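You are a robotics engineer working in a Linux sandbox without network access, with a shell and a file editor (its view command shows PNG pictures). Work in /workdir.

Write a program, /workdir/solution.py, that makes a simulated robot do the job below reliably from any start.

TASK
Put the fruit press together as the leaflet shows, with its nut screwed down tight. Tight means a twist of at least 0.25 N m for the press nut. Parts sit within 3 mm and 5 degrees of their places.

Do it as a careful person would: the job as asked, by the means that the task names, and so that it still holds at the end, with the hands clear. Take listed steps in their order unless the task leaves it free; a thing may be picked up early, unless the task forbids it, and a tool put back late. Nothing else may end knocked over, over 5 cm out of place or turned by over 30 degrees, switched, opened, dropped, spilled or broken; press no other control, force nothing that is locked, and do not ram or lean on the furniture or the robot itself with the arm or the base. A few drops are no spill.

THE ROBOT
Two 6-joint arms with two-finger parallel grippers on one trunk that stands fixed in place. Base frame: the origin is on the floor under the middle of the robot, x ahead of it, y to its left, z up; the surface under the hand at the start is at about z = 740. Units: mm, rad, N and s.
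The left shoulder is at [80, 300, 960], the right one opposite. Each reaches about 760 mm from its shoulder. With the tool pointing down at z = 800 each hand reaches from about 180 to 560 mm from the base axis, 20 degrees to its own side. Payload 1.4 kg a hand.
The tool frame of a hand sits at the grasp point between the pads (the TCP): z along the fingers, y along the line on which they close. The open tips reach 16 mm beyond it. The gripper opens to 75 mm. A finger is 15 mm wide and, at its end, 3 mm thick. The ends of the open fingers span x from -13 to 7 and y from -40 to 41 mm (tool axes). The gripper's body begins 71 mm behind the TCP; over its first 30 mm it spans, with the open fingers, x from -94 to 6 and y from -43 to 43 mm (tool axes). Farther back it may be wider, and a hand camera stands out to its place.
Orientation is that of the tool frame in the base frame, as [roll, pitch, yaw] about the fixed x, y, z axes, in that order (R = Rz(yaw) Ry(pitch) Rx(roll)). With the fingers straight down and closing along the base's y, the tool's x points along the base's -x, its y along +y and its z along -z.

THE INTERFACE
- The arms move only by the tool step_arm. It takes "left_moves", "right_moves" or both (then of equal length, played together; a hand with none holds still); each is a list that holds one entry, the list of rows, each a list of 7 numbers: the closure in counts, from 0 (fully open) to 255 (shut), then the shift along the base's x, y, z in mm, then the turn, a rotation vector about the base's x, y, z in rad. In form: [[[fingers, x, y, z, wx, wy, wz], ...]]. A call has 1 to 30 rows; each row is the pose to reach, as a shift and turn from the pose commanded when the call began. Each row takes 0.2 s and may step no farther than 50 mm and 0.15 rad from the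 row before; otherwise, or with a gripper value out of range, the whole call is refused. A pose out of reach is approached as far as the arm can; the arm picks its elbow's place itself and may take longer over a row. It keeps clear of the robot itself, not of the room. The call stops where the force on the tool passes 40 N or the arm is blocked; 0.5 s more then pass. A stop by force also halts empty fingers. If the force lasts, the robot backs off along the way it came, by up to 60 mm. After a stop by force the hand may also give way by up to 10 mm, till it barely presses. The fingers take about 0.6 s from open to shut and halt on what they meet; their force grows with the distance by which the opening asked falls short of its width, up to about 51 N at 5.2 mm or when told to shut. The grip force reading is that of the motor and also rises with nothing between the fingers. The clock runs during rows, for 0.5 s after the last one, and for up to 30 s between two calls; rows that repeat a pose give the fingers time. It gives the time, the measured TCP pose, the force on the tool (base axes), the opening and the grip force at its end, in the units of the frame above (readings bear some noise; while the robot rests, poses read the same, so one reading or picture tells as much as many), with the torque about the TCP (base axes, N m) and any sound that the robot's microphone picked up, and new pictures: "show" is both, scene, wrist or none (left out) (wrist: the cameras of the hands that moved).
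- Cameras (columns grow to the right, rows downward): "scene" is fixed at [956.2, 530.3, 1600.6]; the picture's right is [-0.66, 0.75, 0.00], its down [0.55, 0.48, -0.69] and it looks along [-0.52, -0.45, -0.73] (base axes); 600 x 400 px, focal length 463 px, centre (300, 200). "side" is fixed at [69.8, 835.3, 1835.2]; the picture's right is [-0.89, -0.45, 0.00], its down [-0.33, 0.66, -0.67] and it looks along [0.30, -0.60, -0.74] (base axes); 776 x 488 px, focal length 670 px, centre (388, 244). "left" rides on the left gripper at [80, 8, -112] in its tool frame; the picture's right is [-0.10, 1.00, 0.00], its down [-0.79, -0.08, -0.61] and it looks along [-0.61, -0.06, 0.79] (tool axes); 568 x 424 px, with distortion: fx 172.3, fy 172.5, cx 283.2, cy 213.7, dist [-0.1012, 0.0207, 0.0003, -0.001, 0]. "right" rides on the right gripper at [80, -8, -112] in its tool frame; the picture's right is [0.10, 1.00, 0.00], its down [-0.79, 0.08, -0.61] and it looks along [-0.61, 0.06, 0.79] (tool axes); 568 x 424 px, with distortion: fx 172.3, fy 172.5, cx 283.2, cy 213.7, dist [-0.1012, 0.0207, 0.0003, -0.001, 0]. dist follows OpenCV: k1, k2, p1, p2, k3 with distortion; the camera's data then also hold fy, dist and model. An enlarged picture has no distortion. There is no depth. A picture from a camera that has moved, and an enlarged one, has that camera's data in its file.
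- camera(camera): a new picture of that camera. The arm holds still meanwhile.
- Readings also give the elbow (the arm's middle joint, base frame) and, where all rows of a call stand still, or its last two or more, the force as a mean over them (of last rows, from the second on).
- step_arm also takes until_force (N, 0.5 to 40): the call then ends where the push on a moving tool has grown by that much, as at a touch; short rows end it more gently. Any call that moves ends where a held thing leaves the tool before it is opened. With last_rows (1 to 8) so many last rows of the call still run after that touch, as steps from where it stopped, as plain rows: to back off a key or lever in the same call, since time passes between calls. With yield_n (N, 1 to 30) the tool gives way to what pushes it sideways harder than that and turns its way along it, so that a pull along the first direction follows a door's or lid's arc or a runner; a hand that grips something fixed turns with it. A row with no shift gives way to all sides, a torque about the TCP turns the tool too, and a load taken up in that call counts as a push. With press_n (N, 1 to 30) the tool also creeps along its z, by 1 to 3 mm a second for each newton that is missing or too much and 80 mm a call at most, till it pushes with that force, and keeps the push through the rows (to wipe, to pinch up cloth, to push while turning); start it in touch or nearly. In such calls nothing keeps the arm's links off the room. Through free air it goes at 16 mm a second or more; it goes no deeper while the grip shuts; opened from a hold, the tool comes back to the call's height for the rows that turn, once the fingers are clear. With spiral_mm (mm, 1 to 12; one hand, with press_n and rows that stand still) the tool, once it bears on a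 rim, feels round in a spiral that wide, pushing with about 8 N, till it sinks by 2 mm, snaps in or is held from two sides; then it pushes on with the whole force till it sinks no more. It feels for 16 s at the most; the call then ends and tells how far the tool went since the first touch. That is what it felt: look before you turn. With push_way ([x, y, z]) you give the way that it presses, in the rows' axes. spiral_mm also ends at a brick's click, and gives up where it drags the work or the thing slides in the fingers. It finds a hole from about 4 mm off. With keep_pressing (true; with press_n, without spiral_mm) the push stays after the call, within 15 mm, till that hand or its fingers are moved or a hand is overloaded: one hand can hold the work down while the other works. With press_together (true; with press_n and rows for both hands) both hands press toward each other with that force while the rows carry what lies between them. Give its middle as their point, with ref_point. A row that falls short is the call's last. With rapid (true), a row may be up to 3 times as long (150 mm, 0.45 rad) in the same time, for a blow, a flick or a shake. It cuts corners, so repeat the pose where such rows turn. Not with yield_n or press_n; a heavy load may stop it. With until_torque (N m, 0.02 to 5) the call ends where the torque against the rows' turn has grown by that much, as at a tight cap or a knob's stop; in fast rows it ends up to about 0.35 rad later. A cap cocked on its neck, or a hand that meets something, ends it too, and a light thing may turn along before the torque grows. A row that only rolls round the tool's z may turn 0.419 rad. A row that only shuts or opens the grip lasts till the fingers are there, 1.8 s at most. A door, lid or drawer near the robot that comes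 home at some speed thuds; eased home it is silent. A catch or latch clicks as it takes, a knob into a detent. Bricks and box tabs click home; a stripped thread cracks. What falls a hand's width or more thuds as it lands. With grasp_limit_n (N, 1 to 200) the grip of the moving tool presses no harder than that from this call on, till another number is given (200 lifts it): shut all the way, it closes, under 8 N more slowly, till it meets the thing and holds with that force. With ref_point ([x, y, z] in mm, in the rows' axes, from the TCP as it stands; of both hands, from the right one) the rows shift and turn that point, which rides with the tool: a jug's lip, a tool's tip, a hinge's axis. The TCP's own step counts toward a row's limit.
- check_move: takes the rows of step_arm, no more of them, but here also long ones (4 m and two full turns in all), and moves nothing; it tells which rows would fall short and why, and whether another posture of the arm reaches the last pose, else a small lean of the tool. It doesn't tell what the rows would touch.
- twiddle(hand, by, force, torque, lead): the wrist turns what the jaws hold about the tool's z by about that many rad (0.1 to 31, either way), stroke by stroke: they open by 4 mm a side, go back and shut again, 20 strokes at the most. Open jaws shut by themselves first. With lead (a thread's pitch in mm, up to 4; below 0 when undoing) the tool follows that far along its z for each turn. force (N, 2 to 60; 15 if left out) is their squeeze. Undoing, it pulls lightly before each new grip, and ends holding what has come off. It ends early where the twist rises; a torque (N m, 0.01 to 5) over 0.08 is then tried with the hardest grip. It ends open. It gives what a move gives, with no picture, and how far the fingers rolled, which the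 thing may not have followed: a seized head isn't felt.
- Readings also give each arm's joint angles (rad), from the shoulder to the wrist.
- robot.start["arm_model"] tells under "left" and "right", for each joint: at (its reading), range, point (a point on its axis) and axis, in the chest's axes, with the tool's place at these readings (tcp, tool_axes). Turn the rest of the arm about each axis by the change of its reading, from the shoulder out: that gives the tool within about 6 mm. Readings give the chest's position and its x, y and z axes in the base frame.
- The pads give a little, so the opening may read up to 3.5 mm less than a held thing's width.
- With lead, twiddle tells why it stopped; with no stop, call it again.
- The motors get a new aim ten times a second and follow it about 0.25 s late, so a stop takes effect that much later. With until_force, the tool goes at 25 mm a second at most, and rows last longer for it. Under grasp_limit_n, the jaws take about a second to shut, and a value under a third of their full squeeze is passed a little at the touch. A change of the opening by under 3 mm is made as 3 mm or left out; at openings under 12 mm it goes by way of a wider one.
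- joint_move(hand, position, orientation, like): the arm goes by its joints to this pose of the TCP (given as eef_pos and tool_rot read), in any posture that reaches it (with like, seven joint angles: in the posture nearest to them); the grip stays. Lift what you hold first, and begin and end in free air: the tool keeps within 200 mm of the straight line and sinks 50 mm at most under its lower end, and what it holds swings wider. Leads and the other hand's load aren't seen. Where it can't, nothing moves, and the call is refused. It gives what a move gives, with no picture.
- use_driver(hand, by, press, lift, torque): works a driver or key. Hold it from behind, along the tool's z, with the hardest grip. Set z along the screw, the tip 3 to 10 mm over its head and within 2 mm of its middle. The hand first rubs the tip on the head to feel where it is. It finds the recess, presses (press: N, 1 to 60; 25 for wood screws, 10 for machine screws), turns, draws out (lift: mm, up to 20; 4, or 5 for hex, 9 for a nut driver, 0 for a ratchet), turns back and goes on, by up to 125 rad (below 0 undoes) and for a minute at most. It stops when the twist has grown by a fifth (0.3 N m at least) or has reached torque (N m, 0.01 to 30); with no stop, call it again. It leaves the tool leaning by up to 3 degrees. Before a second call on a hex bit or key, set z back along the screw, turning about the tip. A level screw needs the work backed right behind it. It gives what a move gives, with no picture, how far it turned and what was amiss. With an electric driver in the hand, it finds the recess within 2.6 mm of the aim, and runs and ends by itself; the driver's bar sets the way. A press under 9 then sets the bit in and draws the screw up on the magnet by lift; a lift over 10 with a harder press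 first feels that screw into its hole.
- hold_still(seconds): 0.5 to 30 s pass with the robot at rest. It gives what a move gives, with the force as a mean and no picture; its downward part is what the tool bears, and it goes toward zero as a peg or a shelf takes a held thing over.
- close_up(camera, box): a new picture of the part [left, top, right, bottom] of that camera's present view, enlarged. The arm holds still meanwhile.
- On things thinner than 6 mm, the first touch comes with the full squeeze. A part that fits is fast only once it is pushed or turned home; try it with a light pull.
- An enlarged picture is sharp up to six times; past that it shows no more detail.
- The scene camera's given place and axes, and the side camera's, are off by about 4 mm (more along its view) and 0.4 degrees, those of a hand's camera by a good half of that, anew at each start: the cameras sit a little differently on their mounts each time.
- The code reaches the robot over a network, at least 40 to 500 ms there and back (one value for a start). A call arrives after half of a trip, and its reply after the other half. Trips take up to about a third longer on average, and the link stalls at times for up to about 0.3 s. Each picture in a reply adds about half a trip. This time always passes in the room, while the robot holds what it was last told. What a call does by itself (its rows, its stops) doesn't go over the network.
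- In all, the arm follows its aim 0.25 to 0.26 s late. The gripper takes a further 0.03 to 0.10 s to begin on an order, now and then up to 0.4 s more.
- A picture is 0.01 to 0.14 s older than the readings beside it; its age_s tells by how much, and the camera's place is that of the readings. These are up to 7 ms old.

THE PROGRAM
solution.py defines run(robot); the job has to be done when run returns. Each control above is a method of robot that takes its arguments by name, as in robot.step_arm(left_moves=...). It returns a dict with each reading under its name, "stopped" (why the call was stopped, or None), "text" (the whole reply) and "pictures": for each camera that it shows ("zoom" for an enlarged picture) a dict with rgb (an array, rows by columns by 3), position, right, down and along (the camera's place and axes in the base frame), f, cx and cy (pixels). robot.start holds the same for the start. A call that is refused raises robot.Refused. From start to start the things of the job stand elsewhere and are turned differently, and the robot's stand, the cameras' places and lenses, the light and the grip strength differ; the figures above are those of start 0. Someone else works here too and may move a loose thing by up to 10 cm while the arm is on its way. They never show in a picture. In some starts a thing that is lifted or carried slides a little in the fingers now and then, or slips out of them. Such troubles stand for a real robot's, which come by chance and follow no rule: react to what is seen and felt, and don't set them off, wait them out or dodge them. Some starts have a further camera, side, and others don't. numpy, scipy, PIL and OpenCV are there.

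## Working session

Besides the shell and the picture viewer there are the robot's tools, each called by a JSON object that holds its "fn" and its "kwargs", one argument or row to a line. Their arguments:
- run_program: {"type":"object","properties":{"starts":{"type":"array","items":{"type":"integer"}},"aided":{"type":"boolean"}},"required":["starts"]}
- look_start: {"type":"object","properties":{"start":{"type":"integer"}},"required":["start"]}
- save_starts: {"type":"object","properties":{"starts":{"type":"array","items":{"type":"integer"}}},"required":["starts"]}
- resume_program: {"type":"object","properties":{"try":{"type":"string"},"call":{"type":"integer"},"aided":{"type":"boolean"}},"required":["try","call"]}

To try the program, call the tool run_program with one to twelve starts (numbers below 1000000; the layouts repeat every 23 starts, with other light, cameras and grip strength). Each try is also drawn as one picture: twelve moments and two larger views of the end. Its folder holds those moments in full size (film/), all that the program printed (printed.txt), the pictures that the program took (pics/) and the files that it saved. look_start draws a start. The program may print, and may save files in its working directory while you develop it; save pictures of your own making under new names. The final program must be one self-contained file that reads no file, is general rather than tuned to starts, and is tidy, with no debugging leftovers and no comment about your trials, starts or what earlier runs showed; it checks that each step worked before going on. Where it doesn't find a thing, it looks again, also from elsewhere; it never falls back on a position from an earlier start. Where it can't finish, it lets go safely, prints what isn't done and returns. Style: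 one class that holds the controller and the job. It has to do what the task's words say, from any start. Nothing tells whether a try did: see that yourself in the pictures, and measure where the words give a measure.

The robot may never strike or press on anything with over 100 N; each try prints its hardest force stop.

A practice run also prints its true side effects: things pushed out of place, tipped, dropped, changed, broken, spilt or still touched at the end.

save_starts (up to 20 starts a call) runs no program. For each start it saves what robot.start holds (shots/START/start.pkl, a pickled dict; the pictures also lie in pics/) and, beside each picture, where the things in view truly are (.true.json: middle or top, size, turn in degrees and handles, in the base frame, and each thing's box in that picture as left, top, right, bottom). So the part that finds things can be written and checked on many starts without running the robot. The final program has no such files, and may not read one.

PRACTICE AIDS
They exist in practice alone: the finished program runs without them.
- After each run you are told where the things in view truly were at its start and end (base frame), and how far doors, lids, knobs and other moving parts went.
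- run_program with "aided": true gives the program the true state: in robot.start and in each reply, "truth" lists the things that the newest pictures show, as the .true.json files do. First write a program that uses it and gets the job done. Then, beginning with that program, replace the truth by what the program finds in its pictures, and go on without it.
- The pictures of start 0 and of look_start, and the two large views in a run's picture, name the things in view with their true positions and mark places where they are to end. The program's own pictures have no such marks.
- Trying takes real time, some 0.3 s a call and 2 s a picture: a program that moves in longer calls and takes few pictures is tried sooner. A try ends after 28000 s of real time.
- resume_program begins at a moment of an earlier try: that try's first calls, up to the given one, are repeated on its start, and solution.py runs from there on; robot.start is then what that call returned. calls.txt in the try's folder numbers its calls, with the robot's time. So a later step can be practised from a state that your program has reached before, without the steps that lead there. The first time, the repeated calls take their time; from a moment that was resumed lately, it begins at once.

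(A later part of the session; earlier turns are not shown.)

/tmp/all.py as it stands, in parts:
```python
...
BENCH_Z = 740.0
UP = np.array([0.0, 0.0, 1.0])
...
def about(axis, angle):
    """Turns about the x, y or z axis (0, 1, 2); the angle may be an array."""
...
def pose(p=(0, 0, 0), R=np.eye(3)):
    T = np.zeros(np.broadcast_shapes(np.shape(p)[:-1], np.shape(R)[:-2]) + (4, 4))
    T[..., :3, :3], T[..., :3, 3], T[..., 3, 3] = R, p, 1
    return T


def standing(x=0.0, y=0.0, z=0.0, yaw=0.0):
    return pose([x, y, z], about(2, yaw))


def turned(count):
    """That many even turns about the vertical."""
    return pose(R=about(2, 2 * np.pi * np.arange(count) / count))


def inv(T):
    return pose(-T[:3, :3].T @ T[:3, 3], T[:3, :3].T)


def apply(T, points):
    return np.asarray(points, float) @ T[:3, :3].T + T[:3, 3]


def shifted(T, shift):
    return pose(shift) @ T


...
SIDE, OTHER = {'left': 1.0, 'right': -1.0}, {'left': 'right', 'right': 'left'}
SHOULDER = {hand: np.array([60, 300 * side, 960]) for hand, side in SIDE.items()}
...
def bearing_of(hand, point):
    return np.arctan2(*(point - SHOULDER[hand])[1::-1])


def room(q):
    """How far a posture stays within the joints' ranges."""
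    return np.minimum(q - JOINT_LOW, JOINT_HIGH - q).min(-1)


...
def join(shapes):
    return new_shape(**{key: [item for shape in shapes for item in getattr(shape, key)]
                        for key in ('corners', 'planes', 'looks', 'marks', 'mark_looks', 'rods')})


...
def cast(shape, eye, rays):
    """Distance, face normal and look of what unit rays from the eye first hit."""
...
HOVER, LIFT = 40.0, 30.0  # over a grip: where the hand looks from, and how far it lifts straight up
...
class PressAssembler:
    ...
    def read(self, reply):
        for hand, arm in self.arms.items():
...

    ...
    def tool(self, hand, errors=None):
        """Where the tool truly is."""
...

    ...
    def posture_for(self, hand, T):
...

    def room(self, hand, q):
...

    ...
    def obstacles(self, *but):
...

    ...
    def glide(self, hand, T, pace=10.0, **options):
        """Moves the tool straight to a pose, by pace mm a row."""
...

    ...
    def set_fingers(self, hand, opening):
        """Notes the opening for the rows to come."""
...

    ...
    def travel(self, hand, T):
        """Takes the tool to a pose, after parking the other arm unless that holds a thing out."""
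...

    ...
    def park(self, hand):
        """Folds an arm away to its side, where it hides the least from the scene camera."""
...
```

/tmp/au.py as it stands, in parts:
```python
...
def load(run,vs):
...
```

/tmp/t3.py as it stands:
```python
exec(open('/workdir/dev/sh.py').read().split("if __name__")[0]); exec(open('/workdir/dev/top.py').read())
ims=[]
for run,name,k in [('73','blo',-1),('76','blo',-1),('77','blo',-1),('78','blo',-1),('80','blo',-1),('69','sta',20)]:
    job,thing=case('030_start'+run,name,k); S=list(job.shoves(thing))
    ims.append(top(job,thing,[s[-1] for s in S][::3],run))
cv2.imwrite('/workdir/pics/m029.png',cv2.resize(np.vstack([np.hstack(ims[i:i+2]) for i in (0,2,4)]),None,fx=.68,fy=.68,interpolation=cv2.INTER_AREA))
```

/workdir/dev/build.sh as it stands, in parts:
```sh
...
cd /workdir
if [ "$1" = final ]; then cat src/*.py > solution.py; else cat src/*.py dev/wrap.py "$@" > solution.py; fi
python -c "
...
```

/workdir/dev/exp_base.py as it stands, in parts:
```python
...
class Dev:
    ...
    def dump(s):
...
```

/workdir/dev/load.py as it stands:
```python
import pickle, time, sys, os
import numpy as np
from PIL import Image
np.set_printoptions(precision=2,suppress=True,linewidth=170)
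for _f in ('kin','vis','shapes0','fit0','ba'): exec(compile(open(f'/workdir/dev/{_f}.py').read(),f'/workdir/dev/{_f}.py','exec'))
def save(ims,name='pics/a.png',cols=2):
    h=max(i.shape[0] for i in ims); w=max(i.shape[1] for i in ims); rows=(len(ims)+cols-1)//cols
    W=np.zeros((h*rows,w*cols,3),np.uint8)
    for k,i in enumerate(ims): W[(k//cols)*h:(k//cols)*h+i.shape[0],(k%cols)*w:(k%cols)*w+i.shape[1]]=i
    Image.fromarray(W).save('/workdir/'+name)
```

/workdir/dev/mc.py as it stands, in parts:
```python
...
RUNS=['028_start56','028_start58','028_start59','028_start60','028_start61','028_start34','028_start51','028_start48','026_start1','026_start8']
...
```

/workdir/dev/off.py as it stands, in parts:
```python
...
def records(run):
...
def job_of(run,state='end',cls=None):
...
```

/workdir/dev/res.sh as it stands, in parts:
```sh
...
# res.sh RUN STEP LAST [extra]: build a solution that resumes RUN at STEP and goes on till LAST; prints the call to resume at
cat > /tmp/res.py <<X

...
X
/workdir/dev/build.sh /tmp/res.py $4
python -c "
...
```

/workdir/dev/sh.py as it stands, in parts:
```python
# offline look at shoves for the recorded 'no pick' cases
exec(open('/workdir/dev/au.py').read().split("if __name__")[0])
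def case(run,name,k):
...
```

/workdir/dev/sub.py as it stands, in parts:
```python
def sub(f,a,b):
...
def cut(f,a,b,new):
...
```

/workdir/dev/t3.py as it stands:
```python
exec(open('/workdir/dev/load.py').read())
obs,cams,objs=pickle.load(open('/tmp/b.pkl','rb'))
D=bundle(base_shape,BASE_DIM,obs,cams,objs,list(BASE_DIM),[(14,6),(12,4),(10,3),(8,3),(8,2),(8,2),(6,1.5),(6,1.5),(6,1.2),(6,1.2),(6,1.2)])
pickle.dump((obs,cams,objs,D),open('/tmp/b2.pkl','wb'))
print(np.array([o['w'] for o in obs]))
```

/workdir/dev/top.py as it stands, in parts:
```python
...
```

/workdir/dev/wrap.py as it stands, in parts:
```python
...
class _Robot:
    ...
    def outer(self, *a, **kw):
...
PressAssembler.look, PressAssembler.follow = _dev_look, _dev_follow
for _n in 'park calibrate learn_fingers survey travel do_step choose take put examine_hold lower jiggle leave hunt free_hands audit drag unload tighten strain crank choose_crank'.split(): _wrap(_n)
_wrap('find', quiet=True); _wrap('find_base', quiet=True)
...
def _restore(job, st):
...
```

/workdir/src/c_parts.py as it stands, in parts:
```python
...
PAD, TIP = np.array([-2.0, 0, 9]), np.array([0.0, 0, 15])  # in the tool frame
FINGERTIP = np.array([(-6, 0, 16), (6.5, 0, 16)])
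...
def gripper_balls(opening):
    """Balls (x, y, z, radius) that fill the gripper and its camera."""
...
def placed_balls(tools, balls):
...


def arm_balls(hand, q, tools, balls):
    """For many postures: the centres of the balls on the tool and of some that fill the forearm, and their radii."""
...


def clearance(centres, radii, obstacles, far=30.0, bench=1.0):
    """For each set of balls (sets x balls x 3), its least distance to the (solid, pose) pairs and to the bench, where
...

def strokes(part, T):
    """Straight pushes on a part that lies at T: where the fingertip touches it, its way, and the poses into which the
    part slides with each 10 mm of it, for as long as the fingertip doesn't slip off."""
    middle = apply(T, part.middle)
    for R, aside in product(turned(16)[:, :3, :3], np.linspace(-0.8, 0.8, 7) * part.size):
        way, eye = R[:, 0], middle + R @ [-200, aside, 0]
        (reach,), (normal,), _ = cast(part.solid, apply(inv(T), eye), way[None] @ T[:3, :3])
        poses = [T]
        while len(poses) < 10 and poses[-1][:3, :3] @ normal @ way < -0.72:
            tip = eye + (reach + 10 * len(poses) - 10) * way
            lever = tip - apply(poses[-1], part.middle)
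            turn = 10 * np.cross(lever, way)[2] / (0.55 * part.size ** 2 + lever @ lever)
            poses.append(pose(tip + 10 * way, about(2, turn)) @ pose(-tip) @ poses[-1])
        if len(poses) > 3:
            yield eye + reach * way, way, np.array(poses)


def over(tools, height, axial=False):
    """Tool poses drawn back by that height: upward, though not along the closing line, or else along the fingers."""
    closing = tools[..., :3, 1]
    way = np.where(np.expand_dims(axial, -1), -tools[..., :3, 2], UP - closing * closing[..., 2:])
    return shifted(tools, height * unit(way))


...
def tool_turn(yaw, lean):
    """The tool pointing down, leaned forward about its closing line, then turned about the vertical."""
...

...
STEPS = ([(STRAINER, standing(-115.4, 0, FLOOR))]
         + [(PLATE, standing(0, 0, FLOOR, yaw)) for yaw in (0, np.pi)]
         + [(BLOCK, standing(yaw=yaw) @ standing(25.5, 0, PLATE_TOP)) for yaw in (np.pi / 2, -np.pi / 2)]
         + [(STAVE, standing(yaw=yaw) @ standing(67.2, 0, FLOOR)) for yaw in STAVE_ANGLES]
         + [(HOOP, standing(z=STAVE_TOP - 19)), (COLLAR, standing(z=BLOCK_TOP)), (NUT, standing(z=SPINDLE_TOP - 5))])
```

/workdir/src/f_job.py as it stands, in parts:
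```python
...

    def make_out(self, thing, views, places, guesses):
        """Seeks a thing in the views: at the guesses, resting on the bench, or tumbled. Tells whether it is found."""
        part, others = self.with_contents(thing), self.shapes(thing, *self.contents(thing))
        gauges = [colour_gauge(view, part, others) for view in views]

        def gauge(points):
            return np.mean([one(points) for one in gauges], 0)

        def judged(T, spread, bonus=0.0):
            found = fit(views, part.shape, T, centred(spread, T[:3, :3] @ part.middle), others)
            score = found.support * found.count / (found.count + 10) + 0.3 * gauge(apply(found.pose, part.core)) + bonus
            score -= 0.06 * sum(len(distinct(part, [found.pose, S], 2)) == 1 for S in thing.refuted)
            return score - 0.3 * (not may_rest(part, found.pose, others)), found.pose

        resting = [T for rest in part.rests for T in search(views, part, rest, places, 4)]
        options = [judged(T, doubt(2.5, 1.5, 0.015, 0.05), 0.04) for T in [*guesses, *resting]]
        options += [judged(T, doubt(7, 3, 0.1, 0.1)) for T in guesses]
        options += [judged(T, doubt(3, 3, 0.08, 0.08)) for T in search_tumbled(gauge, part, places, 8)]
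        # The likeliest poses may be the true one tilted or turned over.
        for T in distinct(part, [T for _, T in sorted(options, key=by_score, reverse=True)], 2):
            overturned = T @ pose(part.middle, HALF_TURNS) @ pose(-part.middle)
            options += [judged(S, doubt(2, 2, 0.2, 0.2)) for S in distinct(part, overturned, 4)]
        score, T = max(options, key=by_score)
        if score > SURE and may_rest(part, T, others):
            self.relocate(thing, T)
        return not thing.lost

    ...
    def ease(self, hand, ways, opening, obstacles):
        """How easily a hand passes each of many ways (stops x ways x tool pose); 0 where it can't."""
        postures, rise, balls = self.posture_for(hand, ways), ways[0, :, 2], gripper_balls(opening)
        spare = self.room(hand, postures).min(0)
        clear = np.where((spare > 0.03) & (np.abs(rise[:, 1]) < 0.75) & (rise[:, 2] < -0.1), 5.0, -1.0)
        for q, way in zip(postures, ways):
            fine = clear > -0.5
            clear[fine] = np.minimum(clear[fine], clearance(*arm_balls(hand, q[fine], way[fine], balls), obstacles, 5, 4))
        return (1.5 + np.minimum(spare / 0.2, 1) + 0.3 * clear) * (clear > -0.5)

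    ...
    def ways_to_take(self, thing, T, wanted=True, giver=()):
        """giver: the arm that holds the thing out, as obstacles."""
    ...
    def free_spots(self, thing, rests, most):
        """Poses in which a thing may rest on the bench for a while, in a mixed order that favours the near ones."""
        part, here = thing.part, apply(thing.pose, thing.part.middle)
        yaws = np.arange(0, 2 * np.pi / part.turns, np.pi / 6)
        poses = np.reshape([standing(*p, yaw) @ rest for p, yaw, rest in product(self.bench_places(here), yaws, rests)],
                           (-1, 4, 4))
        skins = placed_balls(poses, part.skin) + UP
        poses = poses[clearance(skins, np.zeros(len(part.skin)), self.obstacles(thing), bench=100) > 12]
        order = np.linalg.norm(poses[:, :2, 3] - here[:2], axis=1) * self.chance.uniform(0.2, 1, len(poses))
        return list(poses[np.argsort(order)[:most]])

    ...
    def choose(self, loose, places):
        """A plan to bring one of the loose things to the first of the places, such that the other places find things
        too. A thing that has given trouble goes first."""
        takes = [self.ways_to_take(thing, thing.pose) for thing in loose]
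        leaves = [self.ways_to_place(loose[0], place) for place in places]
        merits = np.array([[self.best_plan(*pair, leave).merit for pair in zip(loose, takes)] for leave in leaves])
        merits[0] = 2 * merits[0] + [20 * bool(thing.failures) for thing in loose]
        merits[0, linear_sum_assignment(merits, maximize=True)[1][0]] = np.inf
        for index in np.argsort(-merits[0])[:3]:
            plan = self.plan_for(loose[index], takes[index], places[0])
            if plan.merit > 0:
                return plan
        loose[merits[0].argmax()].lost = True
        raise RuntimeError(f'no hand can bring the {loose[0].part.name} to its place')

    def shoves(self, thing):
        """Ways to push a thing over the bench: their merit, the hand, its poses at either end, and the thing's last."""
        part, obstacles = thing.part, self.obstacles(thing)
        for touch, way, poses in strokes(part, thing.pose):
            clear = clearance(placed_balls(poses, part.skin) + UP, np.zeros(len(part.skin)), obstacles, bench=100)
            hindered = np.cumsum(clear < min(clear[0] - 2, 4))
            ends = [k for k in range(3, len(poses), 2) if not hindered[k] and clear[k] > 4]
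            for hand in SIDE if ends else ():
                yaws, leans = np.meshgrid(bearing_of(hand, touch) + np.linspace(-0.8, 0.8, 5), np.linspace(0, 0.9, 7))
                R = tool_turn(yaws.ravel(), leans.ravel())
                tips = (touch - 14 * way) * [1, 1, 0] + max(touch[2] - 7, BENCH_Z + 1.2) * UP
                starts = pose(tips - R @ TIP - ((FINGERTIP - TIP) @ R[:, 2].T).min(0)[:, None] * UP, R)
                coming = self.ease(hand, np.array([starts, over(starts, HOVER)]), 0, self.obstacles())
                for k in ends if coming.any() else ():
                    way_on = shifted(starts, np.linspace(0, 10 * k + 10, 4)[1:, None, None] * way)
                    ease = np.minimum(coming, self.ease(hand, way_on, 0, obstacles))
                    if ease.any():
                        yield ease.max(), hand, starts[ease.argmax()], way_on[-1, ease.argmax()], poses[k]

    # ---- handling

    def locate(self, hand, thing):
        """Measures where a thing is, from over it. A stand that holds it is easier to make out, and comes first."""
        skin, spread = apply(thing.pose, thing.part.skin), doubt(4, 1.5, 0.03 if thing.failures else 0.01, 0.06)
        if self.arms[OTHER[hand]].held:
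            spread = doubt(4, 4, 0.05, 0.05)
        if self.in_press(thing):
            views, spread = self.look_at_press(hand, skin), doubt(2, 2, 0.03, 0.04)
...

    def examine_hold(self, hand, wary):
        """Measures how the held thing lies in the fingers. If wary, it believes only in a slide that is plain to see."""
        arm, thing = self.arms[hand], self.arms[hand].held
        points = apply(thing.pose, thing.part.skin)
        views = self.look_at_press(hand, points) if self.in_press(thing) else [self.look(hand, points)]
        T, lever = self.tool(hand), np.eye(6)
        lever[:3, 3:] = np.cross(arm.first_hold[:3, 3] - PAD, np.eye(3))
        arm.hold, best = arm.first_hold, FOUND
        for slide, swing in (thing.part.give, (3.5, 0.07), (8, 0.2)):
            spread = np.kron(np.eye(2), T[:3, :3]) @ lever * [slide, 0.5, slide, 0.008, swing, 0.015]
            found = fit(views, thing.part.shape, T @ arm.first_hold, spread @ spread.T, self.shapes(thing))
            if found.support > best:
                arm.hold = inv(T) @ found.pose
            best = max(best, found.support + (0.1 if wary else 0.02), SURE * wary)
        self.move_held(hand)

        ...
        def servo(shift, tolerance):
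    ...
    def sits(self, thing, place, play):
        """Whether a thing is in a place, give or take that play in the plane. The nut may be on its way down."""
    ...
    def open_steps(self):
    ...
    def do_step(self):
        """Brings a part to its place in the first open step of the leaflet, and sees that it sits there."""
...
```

```bash
cd /workdir; sed -i "s/split(\"if __name__\")\[0\]); exec(open('\/workdir\/dev\/top/split(\"\\\\nif __name__\")[0]); exec(open('\/workdir\/dev\/top/" /tmp/t3.py; head -1 /tmp/t3.py; python /tmp/t3.py
```

```text
exec(open('/workdir/dev/sh.py').read().split("\nif __name__")[0]); exec(open('/workdir/dev/top.py').read())
```

View /workdir/pics/m029.png

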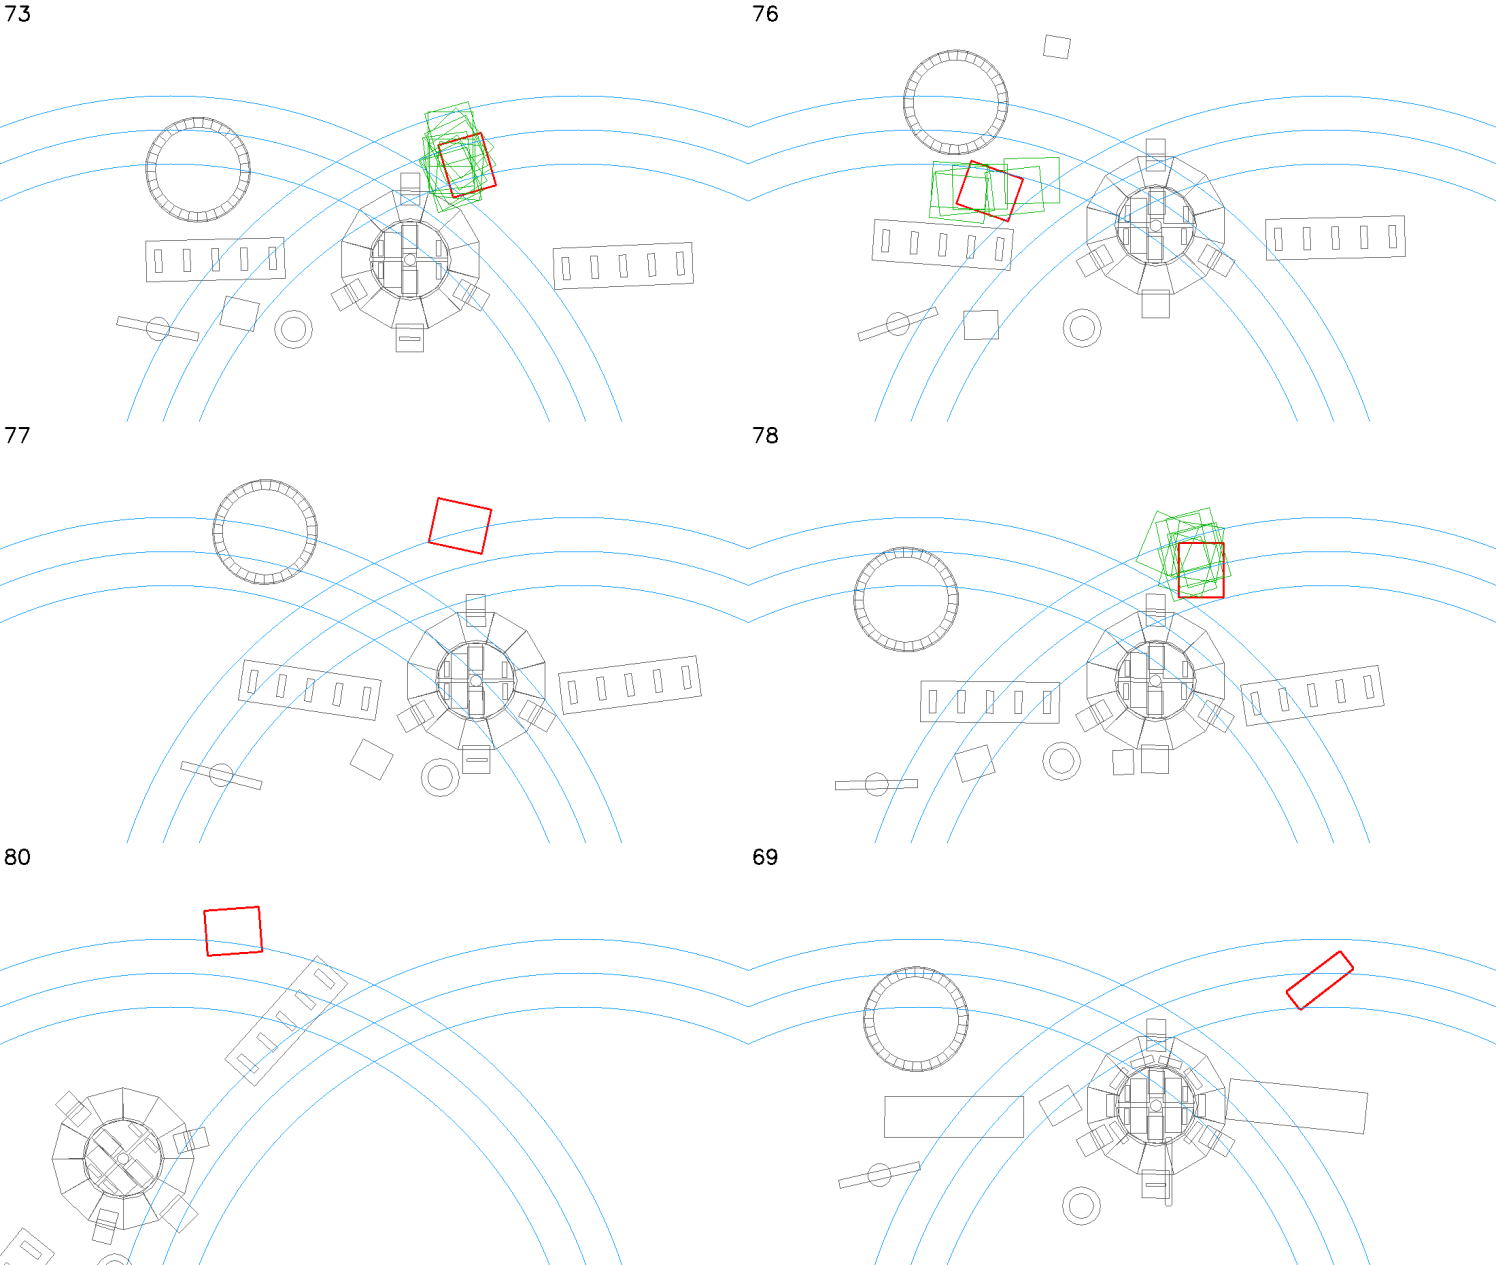

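```bash
cd /workdir; cat > /tmp/t4.py <<'X'
exec(open('/workdir/dev/off.py').read())
job=job_of('030_start77','00'); job.errors=job.errors*0
balls=gripper_balls(0)
for z in (741.5,746,764):
  for roll in np.radians([0,30,60,90,110]):
    best=(0,0)
    for lean in np.radians(range(0,90,3)):
        R=tool_turn(0.0,lean)@about(2,roll)
        d=np.arange(500,760,3.); tips=np.c_[60+d,0*d-300,0*d+z]
        T=pose(tips-R@TIP-((FINGERTIP-TIP)@R[2]).min()*UP,R); q=job.posture_for('right',T)
        ok=(job.room('right',q)>0.03)&(clearance(*arm_balls('right',q,T,balls),[],5,4)>-0.5)
        b=placed_balls(T,balls)[0]; low=(b[:,2]-balls[:,3])[balls[:,2]<-45].min()
        if ok.any() and low>746: best=max(best,(d[ok].max(),np.degrees(lean).round()))
    print(z,np.degrees(roll).round(),best)
X
python /tmp/t4.py
```

```text
741.5 0.0 (689.0, 48.0)
741.5 30.0 (704.0, 51.0)
741.5 60.0 (740.0, 63.0)
741.5 90.0 (731.0, 54.0)
741.5 110.0 (716.0, 45.0)
746 0.0 (701.0, 51.0)
746 30.0 (713.0, 54.0)
746 60.0 (740.0, 63.0)
746 90.0 (740.0, 60.0)
746 110.0 (725.0, 48.0)
764 0.0 (719.0, 57.0)
764 30.0 (731.0, 60.0)
764 60.0 (755.0, 72.0)
764 90.0 (758.0, 72.0)
764 110.0 (746.0, 57.0)
```

```bash
cd /workdir; cat > /tmp/e6.py <<'X'
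exec(open('/workdir/dev/sub.py').read())
sub('src/f_job.py', '''        postures, rise, balls = self.posture_for(hand, ways), ways[0, :, 2], gripper_balls(opening)
        spare = self.room(hand, postures).min(0)
        clear = np.where((spare > 0.03) & (np.abs(rise[:, 1]) < 0.75) & (rise[:, 2] < -0.1), 5.0, -1.0)
''', '''        postures, rise, balls = self.posture_for(hand, ways), ways[0, :, 2], gripper_balls(opening)
        spare = self.room(hand, postures).min(0)
        clear = np.where((spare > 0.03) & (np.abs(rise[:, 1]) < (0.75 if opening else 1)) & (rise[:, 2] < -0.1), 5.0, -1.0)
''')
sub('src/f_job.py', '''                yaws, leans = np.meshgrid(bearing_of(hand, touch) + np.linspace(-0.8, 0.8, 5), np.linspace(0, 0.9, 7))
                R = tool_turn(yaws.ravel(), leans.ravel())
''','''                yaws, leans, rolls = np.mgrid[-0.6:0.7:0.6, 0:1.3:0.15, -1.4:1.5:0.7].reshape(3, -1)
                R = tool_turn(bearing_of(hand, touch) + yaws, leans) @ about(2, rolls)
''')
sub('src/f_job.py', "np.array([starts, over(starts, HOVER)])", "np.array([starts, shifted(starts, HOVER * UP)])")
X
python /tmp/e6.py; python dev/sh.py 0 & python dev/sh.py 1; wait
```

```text
76 blo [650.5 184.3 751.6 y31.5 t90.1] now 0.0 23 shoves, good 1 best sum 12 0.4s 1.2s
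73 blo [666.4 -168.1 751.2 y99.9 t89.6] now 0.0 53 shoves, good 15 best sum 101 0.9s 2.3s
78 blo [681.7 -149.4 751.9 y35.5 t89.8] now 0.0 27 shoves, good 5 best sum 51 0.7s 1.1s
77 blo [779.4 -132.8 751.9 y6.1 t90.4] now 0.0 4 shoves, good 0 best sum 0 0.4s 0.2s
80 blo [738.3 205.1 750.0 y-21.9 t89.1] now 0.0 0 shoves, good 0 best sum 0 0.1s 0.0s
69 sta [729.2 -330.3 744.8 y-57.0 t90.5] now 0.0 0 shoves, good 0 best sum 0 0.1s 0.0s
74 str [463.0 245.4 751.8 y1.7 t104.2] now 0.0 0 shoves, good 0 best sum 0 0.0s 0.0s
82 sta [583.6 -124.2 815.1 y126.9 t137.0] now 0.0 5 shoves, good 0 best sum 0 0.1s 0.3s
78 str [381.0 -2.0 741.4 y-13.1 t87.0] now 0.0 95 shoves, good 44 best sum 293 2.3s 2.5s
75 hal [515.9 -245.8 796.4 y-7.7 t90.4] now 0.0 40 shoves, good 18 best sum 912 0.5s 1.2s
84 sta [483.8 111.8 743.9 y-12.1 t90.8] now 0.0 0 shoves, good 0 best sum 0 0.1s 0.0s
```

```bash
cd /workdir; cat > /tmp/e7.py <<'X'
exec(open('/workdir/dev/sub.py').read())
sub('src/f_job.py', '''                tips = (touch - 14 * way) * [1, 1, 0] + max(touch[2] - 7, BENCH_Z + 1.2) * UP
                starts = pose(tips - R @ TIP - ((FINGERTIP - TIP) @ R[:, 2].T).min(0)[:, None] * UP, R)
''','''                tip = np.r_[(touch - 16 * way)[:2], max(touch[2] - 7, BENCH_Z + 1)]
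                under = np.abs(R[:, 2]) @ [7, 3.3, 1.3]
                starts = pose(tip - R @ TIP + under[:, None] * UP, R)
''')
X
python /tmp/e7.py; python dev/sh.py 0 & python dev/sh.py 1; wait
```

```text
76 blo [650.5 184.3 751.6 y31.5 t90.1] now 0.0 25 shoves, good 2 best sum 12 0.4s 1.3s
73 blo [666.4 -168.1 751.2 y99.9 t89.6] now 0.0 52 shoves, good 15 best sum 101 1.0s 2.5s
78 blo [681.7 -149.4 751.9 y35.5 t89.8] now 0.0 27 shoves, good 5 best sum 51 0.7s 1.1s
77 blo [779.4 -132.8 751.9 y6.1 t90.4] now 0.0 11 shoves, good 0 best sum 0 0.4s 0.5s
80 blo [738.3 205.1 750.0 y-21.9 t89.1] now 0.0 0 shoves, good 0 best sum 0 0.1s 0.0s
69 sta [729.2 -330.3 744.8 y-57.0 t90.5] now 0.0 0 shoves, good 0 best sum 0 0.1s 0.0s
74 str [463.0 245.4 751.8 y1.7 t104.2] now 0.0 0 shoves, good 0 best sum 0 0.0s 0.0s
82 sta [583.6 -124.2 815.1 y126.9 t137.0] now 0.0 5 shoves, good 0 best sum 0 0.1s 0.3s
78 str [381.0 -2.0 741.4 y-13.1 t87.0] now 0.0 95 shoves, good 39 best sum 287 2.1s 2.3s
75 hal [515.9 -245.8 796.4 y-7.7 t90.4] now 0.0 36 shoves, good 14 best sum 912 0.5s 1.0s
84 sta [483.8 111.8 743.9 y-12.1 t90.8] now 0.0 0 shoves, good 0 best sum 0 0.1s 0.0s
```

```bash
cd /workdir; cat > /tmp/t5.py <<'X'
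exec(open('/workdir/dev/sh.py').read().split("\nif __name__")[0])
job,thing=case('030_start69','sta',20); part=thing.part; obstacles=job.obstacles(thing)
for touch,way,poses in strokes(part,thing.pose):
    clear = clearance(placed_balls(poses, part.skin) + UP, np.zeros(len(part.skin)), obstacles, bench=100)
    print(touch,way,len(poses),clear.round())
X
python /tmp/t5.py | head -8
```

```text
[ 677.96 -290.6   744.4 ] [1. 0. 0.] 10 [-8. -8. -8. -8. -8. -8. -8. -8. -8. -8.]
[ 667.15 -276.5   744.4 ] [1. 0. 0.] 10 [-8. -8. -8. -8. -8. -8. -8. -8. -8. -8.]
[ 656.47 -262.39  744.4 ] [1. 0. 0.] 9 [-8. -8. -8. -8. -8. -8. -8. -8. -8.]
[ 709.62 -331.9   744.4 ] [0.92 0.38 0.  ] 6 [-8. -8. -8. -8. -8. -8.]
[ 700.74 -320.31  744.4 ] [0.92 0.38 0.  ] 6 [-8. -8. -8. -8. -8. -8.]
[ 691.86 -308.73  744.4 ] [0.92 0.38 0.  ] 7 [-8. -8. -8. -8. -8. -8. -8.]
[ 682.97 -297.14  744.4 ] [0.92 0.38 0.  ] 10 [-8. -8. -8. -8. -8. -8. -8. -8. -8. -8.]
[ 674.09 -285.55  744.4 ] [0.92 0.38 0.  ] 10 [-8. -8. -8. -8. -8. -8. -8. -8. -8. -8.]
```

```bash
cd /workdir; cat > /tmp/e8.py <<'X'
exec(open('/workdir/dev/sub.py').read())
sub('src/c_parts.py', '''def strokes(part, T):''', '''def leeway(part, poses, obstacles):
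    """How far a part keeps off the obstacles in each of its poses on the bench."""
    skins = np.maximum(placed_balls(poses, part.skin), [-np.inf, -np.inf, BENCH_Z + 1])
    return clearance(skins, np.zeros(len(part.skin)), obstacles, bench=100)


def strokes(part, T):''')
sub('src/f_job.py', "clear = clearance(placed_balls(poses, part.skin) + UP, np.zeros(len(part.skin)), obstacles, bench=100)\n            hindered", "clear = leeway(part, poses, obstacles)\n            hindered")
sub('src/f_job.py', '''        skins = placed_balls(poses, part.skin) + UP
        poses = poses[clearance(skins, np.zeros(len(part.skin)), self.obstacles(thing), bench=100) > 12]
''', '''        poses = poses[leeway(part, poses, self.obstacles(thing)) > 12]
''')
X
python /tmp/e8.py; python dev/sh.py 0 & python dev/sh.py 1; wait; cat dev/mc.py
```

```text
76 blo [650.5 184.3 751.6 y31.5 t90.1] now 0.0 25 shoves, good 2 best sum 12 0.4s 1.4s
73 blo [666.4 -168.1 751.2 y99.9 t89.6] now 0.0 52 shoves, good 15 best sum 101 1.0s 2.4s
78 blo [681.7 -149.4 751.9 y35.5 t89.8] now 0.0 27 shoves, good 5 best sum 51 0.7s 1.0s
77 blo [779.4 -132.8 751.9 y6.1 t90.4] now 0.0 11 shoves, good 0 best sum 0 0.4s 0.4s
80 blo [738.3 205.1 750.0 y-21.9 t89.1] now 0.0 39 shoves, good 0 best sum 0 0.5s 1.5s
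69 sta [729.2 -330.3 744.8 y-57.0 t90.5] now 0.0 168 shoves, good 73 best sum 112 1.1s 3.3s
74 str [463.0 245.4 751.8 y1.7 t104.2] now 0.0 0 shoves, good 0 best sum 0 0.0s 0.0s
82 sta [583.6 -124.2 815.1 y126.9 t137.0] now 0.0 7 shoves, good 0 best sum 0 0.2s 0.5s
78 str [381.0 -2.0 741.4 y-13.1 t87.0] now 0.0 95 shoves, good 39 best sum 287 2.3s 2.7s
75 hal [515.9 -245.8 796.4 y-7.7 t90.4] now 0.0 36 shoves, good 14 best sum 912 0.5s 1.1s
84 sta [483.8 111.8 743.9 y-12.1 t90.8] now 0.0 0 shoves, good 0 best sum 0 0.2s 0.0s
exec(open('/workdir/dev/off.py').read())
RUNS=['028_start56','028_start58','028_start59','028_start60','028_start61','028_start34','028_start51','028_start48','026_start1','026_start8']
def chain_of(job,thing,place):
    moves=[]
    for _ in range(6):
        plan=job.plan_for(thing,job.ways_to_take(thing,thing.pose),place)
        if plan.merit==0: return moves+['notake' if job.ways_to_take(thing,thing.pose).merit.max()==0 else 'noway','X']
        moves.append('%s%.1f%s'%(plan.hand[0],plan.merit,'H' if plan.onward else ''))
        plan=plan.onward or plan
        if plan.final: return moves
        thing.pose=job.base.pose@plan.end
    return moves+['X']
def trial(rng,name,rest,spread,yawspread):
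    part=globals()[name]
    while True:
        step=rng.choice([i for i,(p,_) in enumerate(STEPS) if p is part]); run=rng.choice(RUNS)
        job=job_of(run,'%02d'%step); loose=[t for t in job.things if t.part is part and not t.placed]
        thing=loose[rng.integers(len(loose))]; a=apply(thing.pose,part.middle)
        c=a+(job.base.pose[:3,3]-a)*(rng.random() if rng.random()<0.3 else 0)+rng.normal(size=3)*spread
        T=standing(c[0],c[1],BENCH_Z,yaw_of(thing.pose)+np.pi*rng.integers(2)+rng.normal()*yawspread)@part.rests[rest]
        if clearance(apply(T,part.skin)[None]+UP,np.zeros(len(part.skin)),job.obstacles(thing),bench=100)[0]>1 and np.linalg.norm((c-job.base.pose[:3,3])[:2])>115: break
    thing.pose=T; t=time.time(); moves=chain_of(job,thing,STEPS[step][1])
    return run[4:],c[:2].round(),round(np.degrees(yaw_of(T))),moves,round(time.time()-t,1)
if __name__=='__main__':
    for spec in sys.argv[2:]:
        name,rest=spec.split(':'); rng=np.random.default_rng(1)
        res=[trial(rng,name,int(rest),50,0.6) for _ in range(int(sys.argv[1]))]
        print(spec,'ok %d/%d'%(sum(r[3][-1]!='X' for r in res),len(res)),'hand %d'%sum('H' in ''.join(r[3]) for r in res),'moves %.1f'%np.mean([len(r[3]) for r in res]),'time %.1f max %.1f'%(np.mean([r[4] for r in res]),max(r[4] for r in res)),flush=True)
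        if os.environ.get('V'):
            for r in res:
                if r[3][-1]=='X': print('   ',*r)
```

```bash
cd /workdir; cat > /tmp/e9.py <<'X'
exec(open('/workdir/dev/sub.py').read())
cut('src/c_parts.py', "def strokes(part, T):", "def over(tools, height", '''def strokes(part, T):
    """Straight strokes of a fingertip that move a part at T, by pushing its side or by bearing on its top. Each gives
    the fingertip's start, its way, its run-up (none on top), and the part's poses after each 10 mm from the touch on."""
    middle = apply(T, part.middle)

    def hit(eye, way):
        (reach,), (normal,), _ = cast(part.solid, apply(inv(T), eye), way[None] @ T[:3, :3])
        return eye + min(reach, 400) * way, normal

    for way, across in turned(16)[:, :3, :2].transpose(0, 2, 1):
        for aside in np.linspace(-0.8, 0.8, 7) * part.size:
            (touch, normal), poses = hit(middle + aside * across - 200 * way, way), [T]
            while len(poses) < 10 and poses[-1][:3, :3] @ normal @ way < -0.72:
                tip = touch + 10 * (len(poses) - 1) * way
                lever = tip - apply(poses[-1], part.middle)
                turn = 10 * np.cross(lever, way)[2] / (0.55 * part.size ** 2 + lever @ lever)
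                poses.append(pose(tip + 10 * way, about(2, turn)) @ pose(-tip) @ poses[-1])
            if SIDES: yield np.r_[(touch - 16 * way)[:2], max(touch[2] - 7, BENCH_Z + 1)], way, 16, np.array(poses)
        touch, normal = hit(middle + 0.4 * part.size * way + 200 * UP, -UP)
        if T[2, :3] @ normal > 0.9 and TOPS:
            yield touch + UP, way, 0, shifted(T, np.outer(range(0, 140, 10), way))


SIDES = TOPS = True


''')
cut('src/f_job.py', "    def shoves(self", "    # ---- handling", '''    def shoves(self, thing):
        """Ways in which a hand can move a thing over the bench with its shut fingers."""
        obstacles = self.obstacles(thing)
        yaws, leans, rolls = np.mgrid[-0.6:0.7:0.6, 0:1.3:0.15, -1.4:1.5:0.7].reshape(3, -1)
        for (tip, way, run_up, poses), hand in product(strokes(thing.part, thing.pose), SIDE):
            clear = leeway(thing.part, poses, obstacles)
            free = (np.minimum.accumulate(clear) > min(clear[0] - 2, 4)) & (clear > 4)
            R = tool_turn(bearing_of(hand, tip) + yaws, leans) @ about(2, rolls)
            starts = pose(tip - R @ TIP + np.outer(np.abs(R[:, 2]) @ [7, 3.3, 1.3], UP), R)
            coming = free[3:].any() * self.ease(hand, np.array([starts, shifted(starts, HOVER * UP)]), 0, self.obstacles())
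            for k in range(3, len(poses), 2) if coming.any() else ():
                stops = shifted(starts, np.linspace(0, run_up + 10 * k, 4)[1:, None, None] * way)
                ease = free[k] * np.minimum(coming, self.ease(hand, stops, 0, obstacles))
                if ease.any():
                    yield SimpleNamespace(hand=hand, start=starts[ease.argmax()], shift=(run_up + 10 * k) * way,
                                          on_top=not run_up, end=poses[k], ease=ease.max())

    def shove_for(self, thing):
        """The shove after which a thing offers the most grips, or else lies nearest and freest; if there is any."""
        def merit(shove):
            far = min(np.linalg.norm(apply(shove.end, thing.part.middle) - point) for point in SHOULDER.values())
            return (np.log1p(self.ways_to_take(thing, shove.end).merit.sum()) + 0.3 * shove.ease - far / 100
                    + self.chance.uniform(0, 0.5))

        return max(self.shoves(thing), key=merit, default=None)

''')
X
python /tmp/e9.py
cat > dev/mcs.py <<'X'
# Monte Carlo of shoves: python dev/mcs.py N SPEC...
exec(open('/workdir/dev/mc.py').read().split("\nif __name__")[0])
def stuck(rng,name,rest,spread=65):
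    part=globals()[name]
    for n in range(1,1000):
        step=rng.choice([i for i,(p,_) in enumerate(STEPS) if p is part]); run=rng.choice(RUNS)
        job=job_of(run,'%02d'%step); loose=[t for t in job.things if t.part is part and not t.placed]
        thing=loose[rng.integers(len(loose))]; a=apply(thing.pose,part.middle)
        c=a+(job.base.pose[:3,3]-a)*(rng.random() if rng.random()<0.3 else 0)+rng.normal(size=3)*spread
        T=standing(c[0],c[1],BENCH_Z,rng.uniform(0,7))@part.rests[rest]
        if leeway(part,T[None],job.obstacles(thing))[0]>1 and np.linalg.norm((c-job.base.pose[:3,3])[:2])>115:
            thing.pose=T; stuck.n+=1
            if not job.ways_to_take(thing,T).merit.any(): return job,thing,run
for spec in sys.argv[2:]:
    name,rest=spec.split(':'); rng=np.random.default_rng(1); stuck.n=0; out={m:[] for m in ('side','top','both')}; t=time.time()
    for _ in range(int(sys.argv[1])):
        job,thing,run=stuck(rng,name,int(rest)); T0=thing.pose
        for m in out:
            SIDES,TOPS=m!='top',m!='side'; thing.pose=T0; r='X'
            for k in range(1,4):
                s=job.shove_for(thing)
                if not s: r='0'; break
                thing.pose=s.end
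                if job.ways_to_take(thing,s.end).merit.any(): r=str(k); break
            out[m].append(r)
    print(spec,'stuck %d of %d'%(int(sys.argv[1]),stuck.n),{m:''.join(v) for m,v in out.items()},'%.0fs'%(time.time()-t),flush=True)
X
timeout 560 python dev/mcs.py 14 BLOCK:2 & timeout 560 python dev/mcs.py 14 STAVE:1; wait
```

```text
STAVE:1 stuck 14 of 55 {'side': '10111100110111', 'top': '11112131111111', 'both': '11111121111111'} 118s
BLOCK:2 stuck 14 of 20 {'side': '11111X1XXX1111', 'top': '1111312X111111', 'both': '1111111X111111'} 208s
```

```bash
cd /workdir; cat > /tmp/e10.py <<'X'
exec(open('/workdir/dev/sub.py').read())
sub('src/f_job.py', '''        loose[merits[0].argmax()].lost = True
        raise RuntimeError(f'no hand can bring the {loose[0].part.name} to its place')
''', '''        stuck = loose[merits[0].argmax()]
        if stuck.moved:
            self.shove(stuck)
        stuck.lost = True
        raise RuntimeError(f'no hand could bring the {stuck.part.name} to its place from where it was')
''')
sub('src/f_job.py', '''    def examine_hold(self''', '''    def shove(self, thing):
        """Moves a thing that no hand can grip to a better spot, if there is a way to."""
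        shove, planned = self.shove_for(thing), apply(thing.pose, thing.part.middle)
        if shove:
            hand, push = shove.hand, -4 * UP * shove.on_top
            self.set_fingers(hand, 0)
            self.travel(hand, shifted(shove.start, HOVER * UP))
            self.locate(hand, thing)
            T = shifted(shove.start, apply(thing.pose, thing.part.middle) - planned)
            self.servo(hand, shifted(T, 5 * UP * shove.on_top), TIP, 2)
            thing.pose, thing.lost = shove.end, True
            self.glide(hand, T, 3, push=push, free=False)
            self.glide(hand, shifted(T, shove.shift), 8, push=push, free=False)
            self.glide(hand, shifted(self.tool(hand), LIFT * UP), free=False)

    def examine_hold(self''')
sub('dev/wrap.py', "audit drag unload", "audit shove shove_for unload")
X
python /tmp/e10.py; head -5 runs/030_start73/calls.txt; tail -2 runs/030_start73/calls.txt
cat > dev/multi.py <<'X'
# python dev/multi.py LAST RUN:NAME:k ... [+extra.py]: a solution that resumes each run at the k-th make_out of that part, and goes on for one step
exec(open('/workdir/dev/au.py').read().split("\nif __name__")[0])
import re
table={}; extra=[a[1:] for a in sys.argv if a[0]=='+']
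for a in sys.argv[2:]:
    if a[0]=='+': continue
    run,name,k=a.split(':')
    rs=[r for r in records(run) if r[0]=='make_out' and r[5]['things'][r[1]][0]==name]
    r=rs[int(k)]; st=dict(r[5],lost=r[1]); f='/workdir/runs/%s/states/m%s%s.pkl'%(run,name,k); pickle.dump(st,open(f,'wb'))
    line=[l for l in open('/workdir/runs/%s/calls.txt'%run) if re.match(r'\s*%d\b'%st['calls'],l)][0]
    print(run,'call',st['calls'],line.strip()[:70])
    table[float(re.findall(r'\d+\.\d+',line)[0])]=(run,f)
open('/tmp/res.py','w').write('''

_TABLE = %r
_run0 = run


def run(robot):
    global _FROM, _FILE
    name, _FILE = _TABLE[min(_TABLE, key=lambda c: abs(c - robot.start['clock']))]
    _FROM = '/workdir/runs/' + name
    _run0(robot)


def _main(job):
    st = pickle.load(open(_FILE, 'rb')); _restore(job, st)
    t = job.things[st['lost']]; t.lost = t.moved = True
    t.failures = (SimpleNamespace(side=0, come=pose()),)
    last = max(i for i, (part, place) in enumerate(STEPS) if any(u.placed and u.part is part and job.sits(u, place, 8) for u in job.things)) if any(u.placed for u in job.things) else -1
    for part, place in job.open_steps():
        i = [p is place for _, p in STEPS].index(True)
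        if i < last: del STEPS[i]; last -= 1
    for _ in range(%d): job.do_step()
    for h in list(job.working): job.park(h)
'''%(table,int(sys.argv[1])))
os.system('/workdir/dev/build.sh /tmp/res.py '+' '.join(extra))
X
cat dev/build.sh; echo "SIDES = False" > /tmp/tops.py; python dev/multi.py 1 030_start73:BLOCK:1 030_start77:BLOCK:1 030_start78:STRAINER:0 030_start75:PLATE:1 +/tmp/tops.py
```

```text
1 0.9 s joint_move
2 2.5 s step_arm
3 6.1 s step_arm
4 7.0 s joint_move
5 8.6 s step_arm
410 888.1 s step_arm
411 893.9 s step_arm
#!/bin/bash
# build.sh [final | extra files...]
cd /workdir
if [ "$1" = final ]; then cat src/*.py > solution.py; else cat src/*.py dev/wrap.py "$@" > solution.py; fi
python -c "
import ast;ast.parse(open('solution.py').read())" && wc -l solution.py
2250 solution.py
030_start73 call 322 322 671.2 s close_up
030_start77 call 211 211 476.8 s close_up
030_start78 call 51 51 128.8 s close_up
030_start75 call 100 100 204.4 s close_up
```

{"fn": "resume_program", "kwargs": {
  "try": "030_start78",
  "call": 51,
  "aided": true
}}

```text
start 78: the program ran to its end; ended at 361 s after 104 calls; force stops 0; side effects: pr sieve on the floor; picture: runs/031_start78/film.png
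truly, at the start (base frame, mm): oak stave middle [487.0, 277.0, 798.0], turned -90.0 degrees; oak stave middle [487.0, 235.0, 798.0], turned -90.0 degrees; oak stave middle [487.0, 193.0, 798.0], turned -90.0 degrees; oak stave middle [487.0, 151.0, 798.0], turned -90.0 degrees; oak stave middle [486.0, 109.0, 798.0], turned -90.0 degrees; oak stave middle [486.0, -198.0, 798.0], turned -81.0 degrees; oak stave middle [492.0, -239.0, 798.0], turned -81.0 degrees; oak stave middle [499.0, -281.0, 798.0], turned -81.0 degrees; oak stave middle [505.0, -322.0, 798.0], turned -81.0 degrees; oak stave middle [511.0, -364.0, 798.0], turned -81.0 degrees; steel hoop middle [637.0, 316.0, 751.0], turned -67.0 degrees; half plate middle [387.0, -159.0, 761.0], turned -112.0 degrees; press block middle [616.0, -188.0, 773.0], turned -70.0 degrees; half plate middle [399.0, -426.0, 761.0], turned -77.0 degrees; press block middle [605.0, -275.0, 773.0], turned -80.0 degrees; thrust collar middle [401.0, 87.0, 748.0], turned -67.0 degrees
truly, at the end (base frame, mm): oak stave middle [487.0, 277.0, 798.0], turned -90.0 degrees; oak stave middle [487.0, 235.0, 798.0], turned -90.0 degrees; oak stave middle [487.0, 193.0, 798.0], turned -90.0 degrees; oak stave middle [487.0, 151.0, 798.0], turned -90.0 degrees; oak stave middle [486.0, 109.0, 798.0], turned -90.0 degrees; oak stave middle [486.0, -198.0, 798.0], turned -81.0 degrees; oak stave middle [492.0, -239.0, 798.0], turned -81.0 degrees; oak stave middle [499.0, -281.0, 798.0], turned -81.0 degrees; oak stave middle [505.0, -322.0, 798.0], turned -81.0 degrees; oak stave middle [511.0, -364.0, 798.0], turned -81.0 degrees; steel hoop middle [637.0, 316.0, 751.0], turned -67.0 degrees; half plate middle [387.0, -159.0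, 761.0], turned -112.0 degrees; press block middle [616.0, -188.0, 773.0], turned -70.0 degrees; half plate middle [399.0, -426.0, 761.0], turned -77.0 degrees; press block middle [605.0, -275.0, 773.0], turned -80.0 degrees; thrust collar middle [401.0, 87.0, 748.0], turned -67.0 degrees
no hand could bring the strainer to its place from where it was; trying again
no hand could bring the strainer to its place from where it was; trying again
no hand could bring the strainer to its place from where it was; trying again
no hand could bring the strainer to its place from where it was; trying again
no hand could bring the strainer to its place from where it was; trying again
no hand could bring the strainer to its place from where it was; trying again
no hand could bring the strainer to its place from where it was; trying again
no hand could bring the strainer to its place from where it was; trying again
in outer
    try: r = inner(self, *a, **kw)
             ~~~~~^^^^^^^^^^^^^^^^
  File "solution.py", line 1654, in choose
    raise RuntimeError(f'no hand could bring the {stuck.part.name} to its place from where it was')
RuntimeError: no hand could bring the strainer to its place from where it was
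```

{"fn": "resume_program", "kwargs": {
  "try": "030_start77",
  "call": 211,
  "aided": true
}}

```text
start 77: the program ran to its end; ended at 558 s after 43 calls; force stops 0; side effects: none; picture: runs/032_start77/film.png
truly, at the start (base frame, mm): oak stave middle [520.0, 177.0, 798.0], turned -99.0 degrees; oak stave middle [514.0, 135.0, 798.0], turned -99.0 degrees; oak stave middle [508.0, 94.0, 798.0], turned -99.0 degrees; oak stave middle [502.0, 52.0, 798.0], turned -99.0 degrees; oak stave middle [495.0, 10.0, 798.0], turned -99.0 degrees; oak stave middle [505.0, -290.0, 798.0], turned -83.0 degrees; oak stave middle [510.0, -332.0, 798.0], turned -83.0 degrees; oak stave middle [516.0, -373.0, 798.0], turned -83.0 degrees; oak stave middle [521.0, -415.0, 798.0], turned -83.0 degrees; oak stave middle [527.0, -456.0, 798.0], turned -83.0 degrees; steel hoop middle [741.0, 164.0, 751.0], turned -110.0 degrees; half plate middle [411.0, -334.0, 761.0], turned -84.0 degrees; press block middle [632.0, -319.0, 773.0], turned -117.0 degrees; half plate middle [421.0, -480.0, 761.0], turned -83.0 degrees; press block middle [663.0, -404.0, 773.0], turned -101.0 degrees; thrust collar middle [379.0, -97.0, 748.0], turned -98.0 degrees
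truly, at the end (base frame, mm): oak stave middle [520.0, 177.0, 798.0], turned -99.0 degrees; oak stave middle [514.0, 135.0, 798.0], turned -99.0 degrees; oak stave middle [508.0, 94.0, 798.0], turned -99.0 degrees; oak stave middle [502.0, 52.0, 798.0], turned -99.0 degrees; oak stave middle [495.0, 10.0, 798.0], turned -99.0 degrees; oak stave middle [505.0, -290.0, 798.0], turned -83.0 degrees; oak stave middle [510.0, -332.0, 798.0], turned -83.0 degrees; oak stave middle [516.0, -373.0, 798.0], turned -83.0 degrees; oak stave middle [521.0, -415.0, 798.0], turned -83.0 degrees; oak stave middle [527.0, -456.0, 798.0], turned -83.0 degrees; steel hoop middle [741.0, 164.0, 751.0], turned -110.0 degrees; half plate middle [550.0, -150.0, 806.0], turned -90.0 degrees; press block middle [748.0, -127.0, 752.0], turned 168.0 degrees; half plate middle [491.0, -150.0, 806.0], turned 90.0 degrees; press block middle [521.0, -125.0, 840.0], turned -90.0 degrees; thrust collar middle [379.0, -97.0, 748.0], turned -98.0 degrees
```

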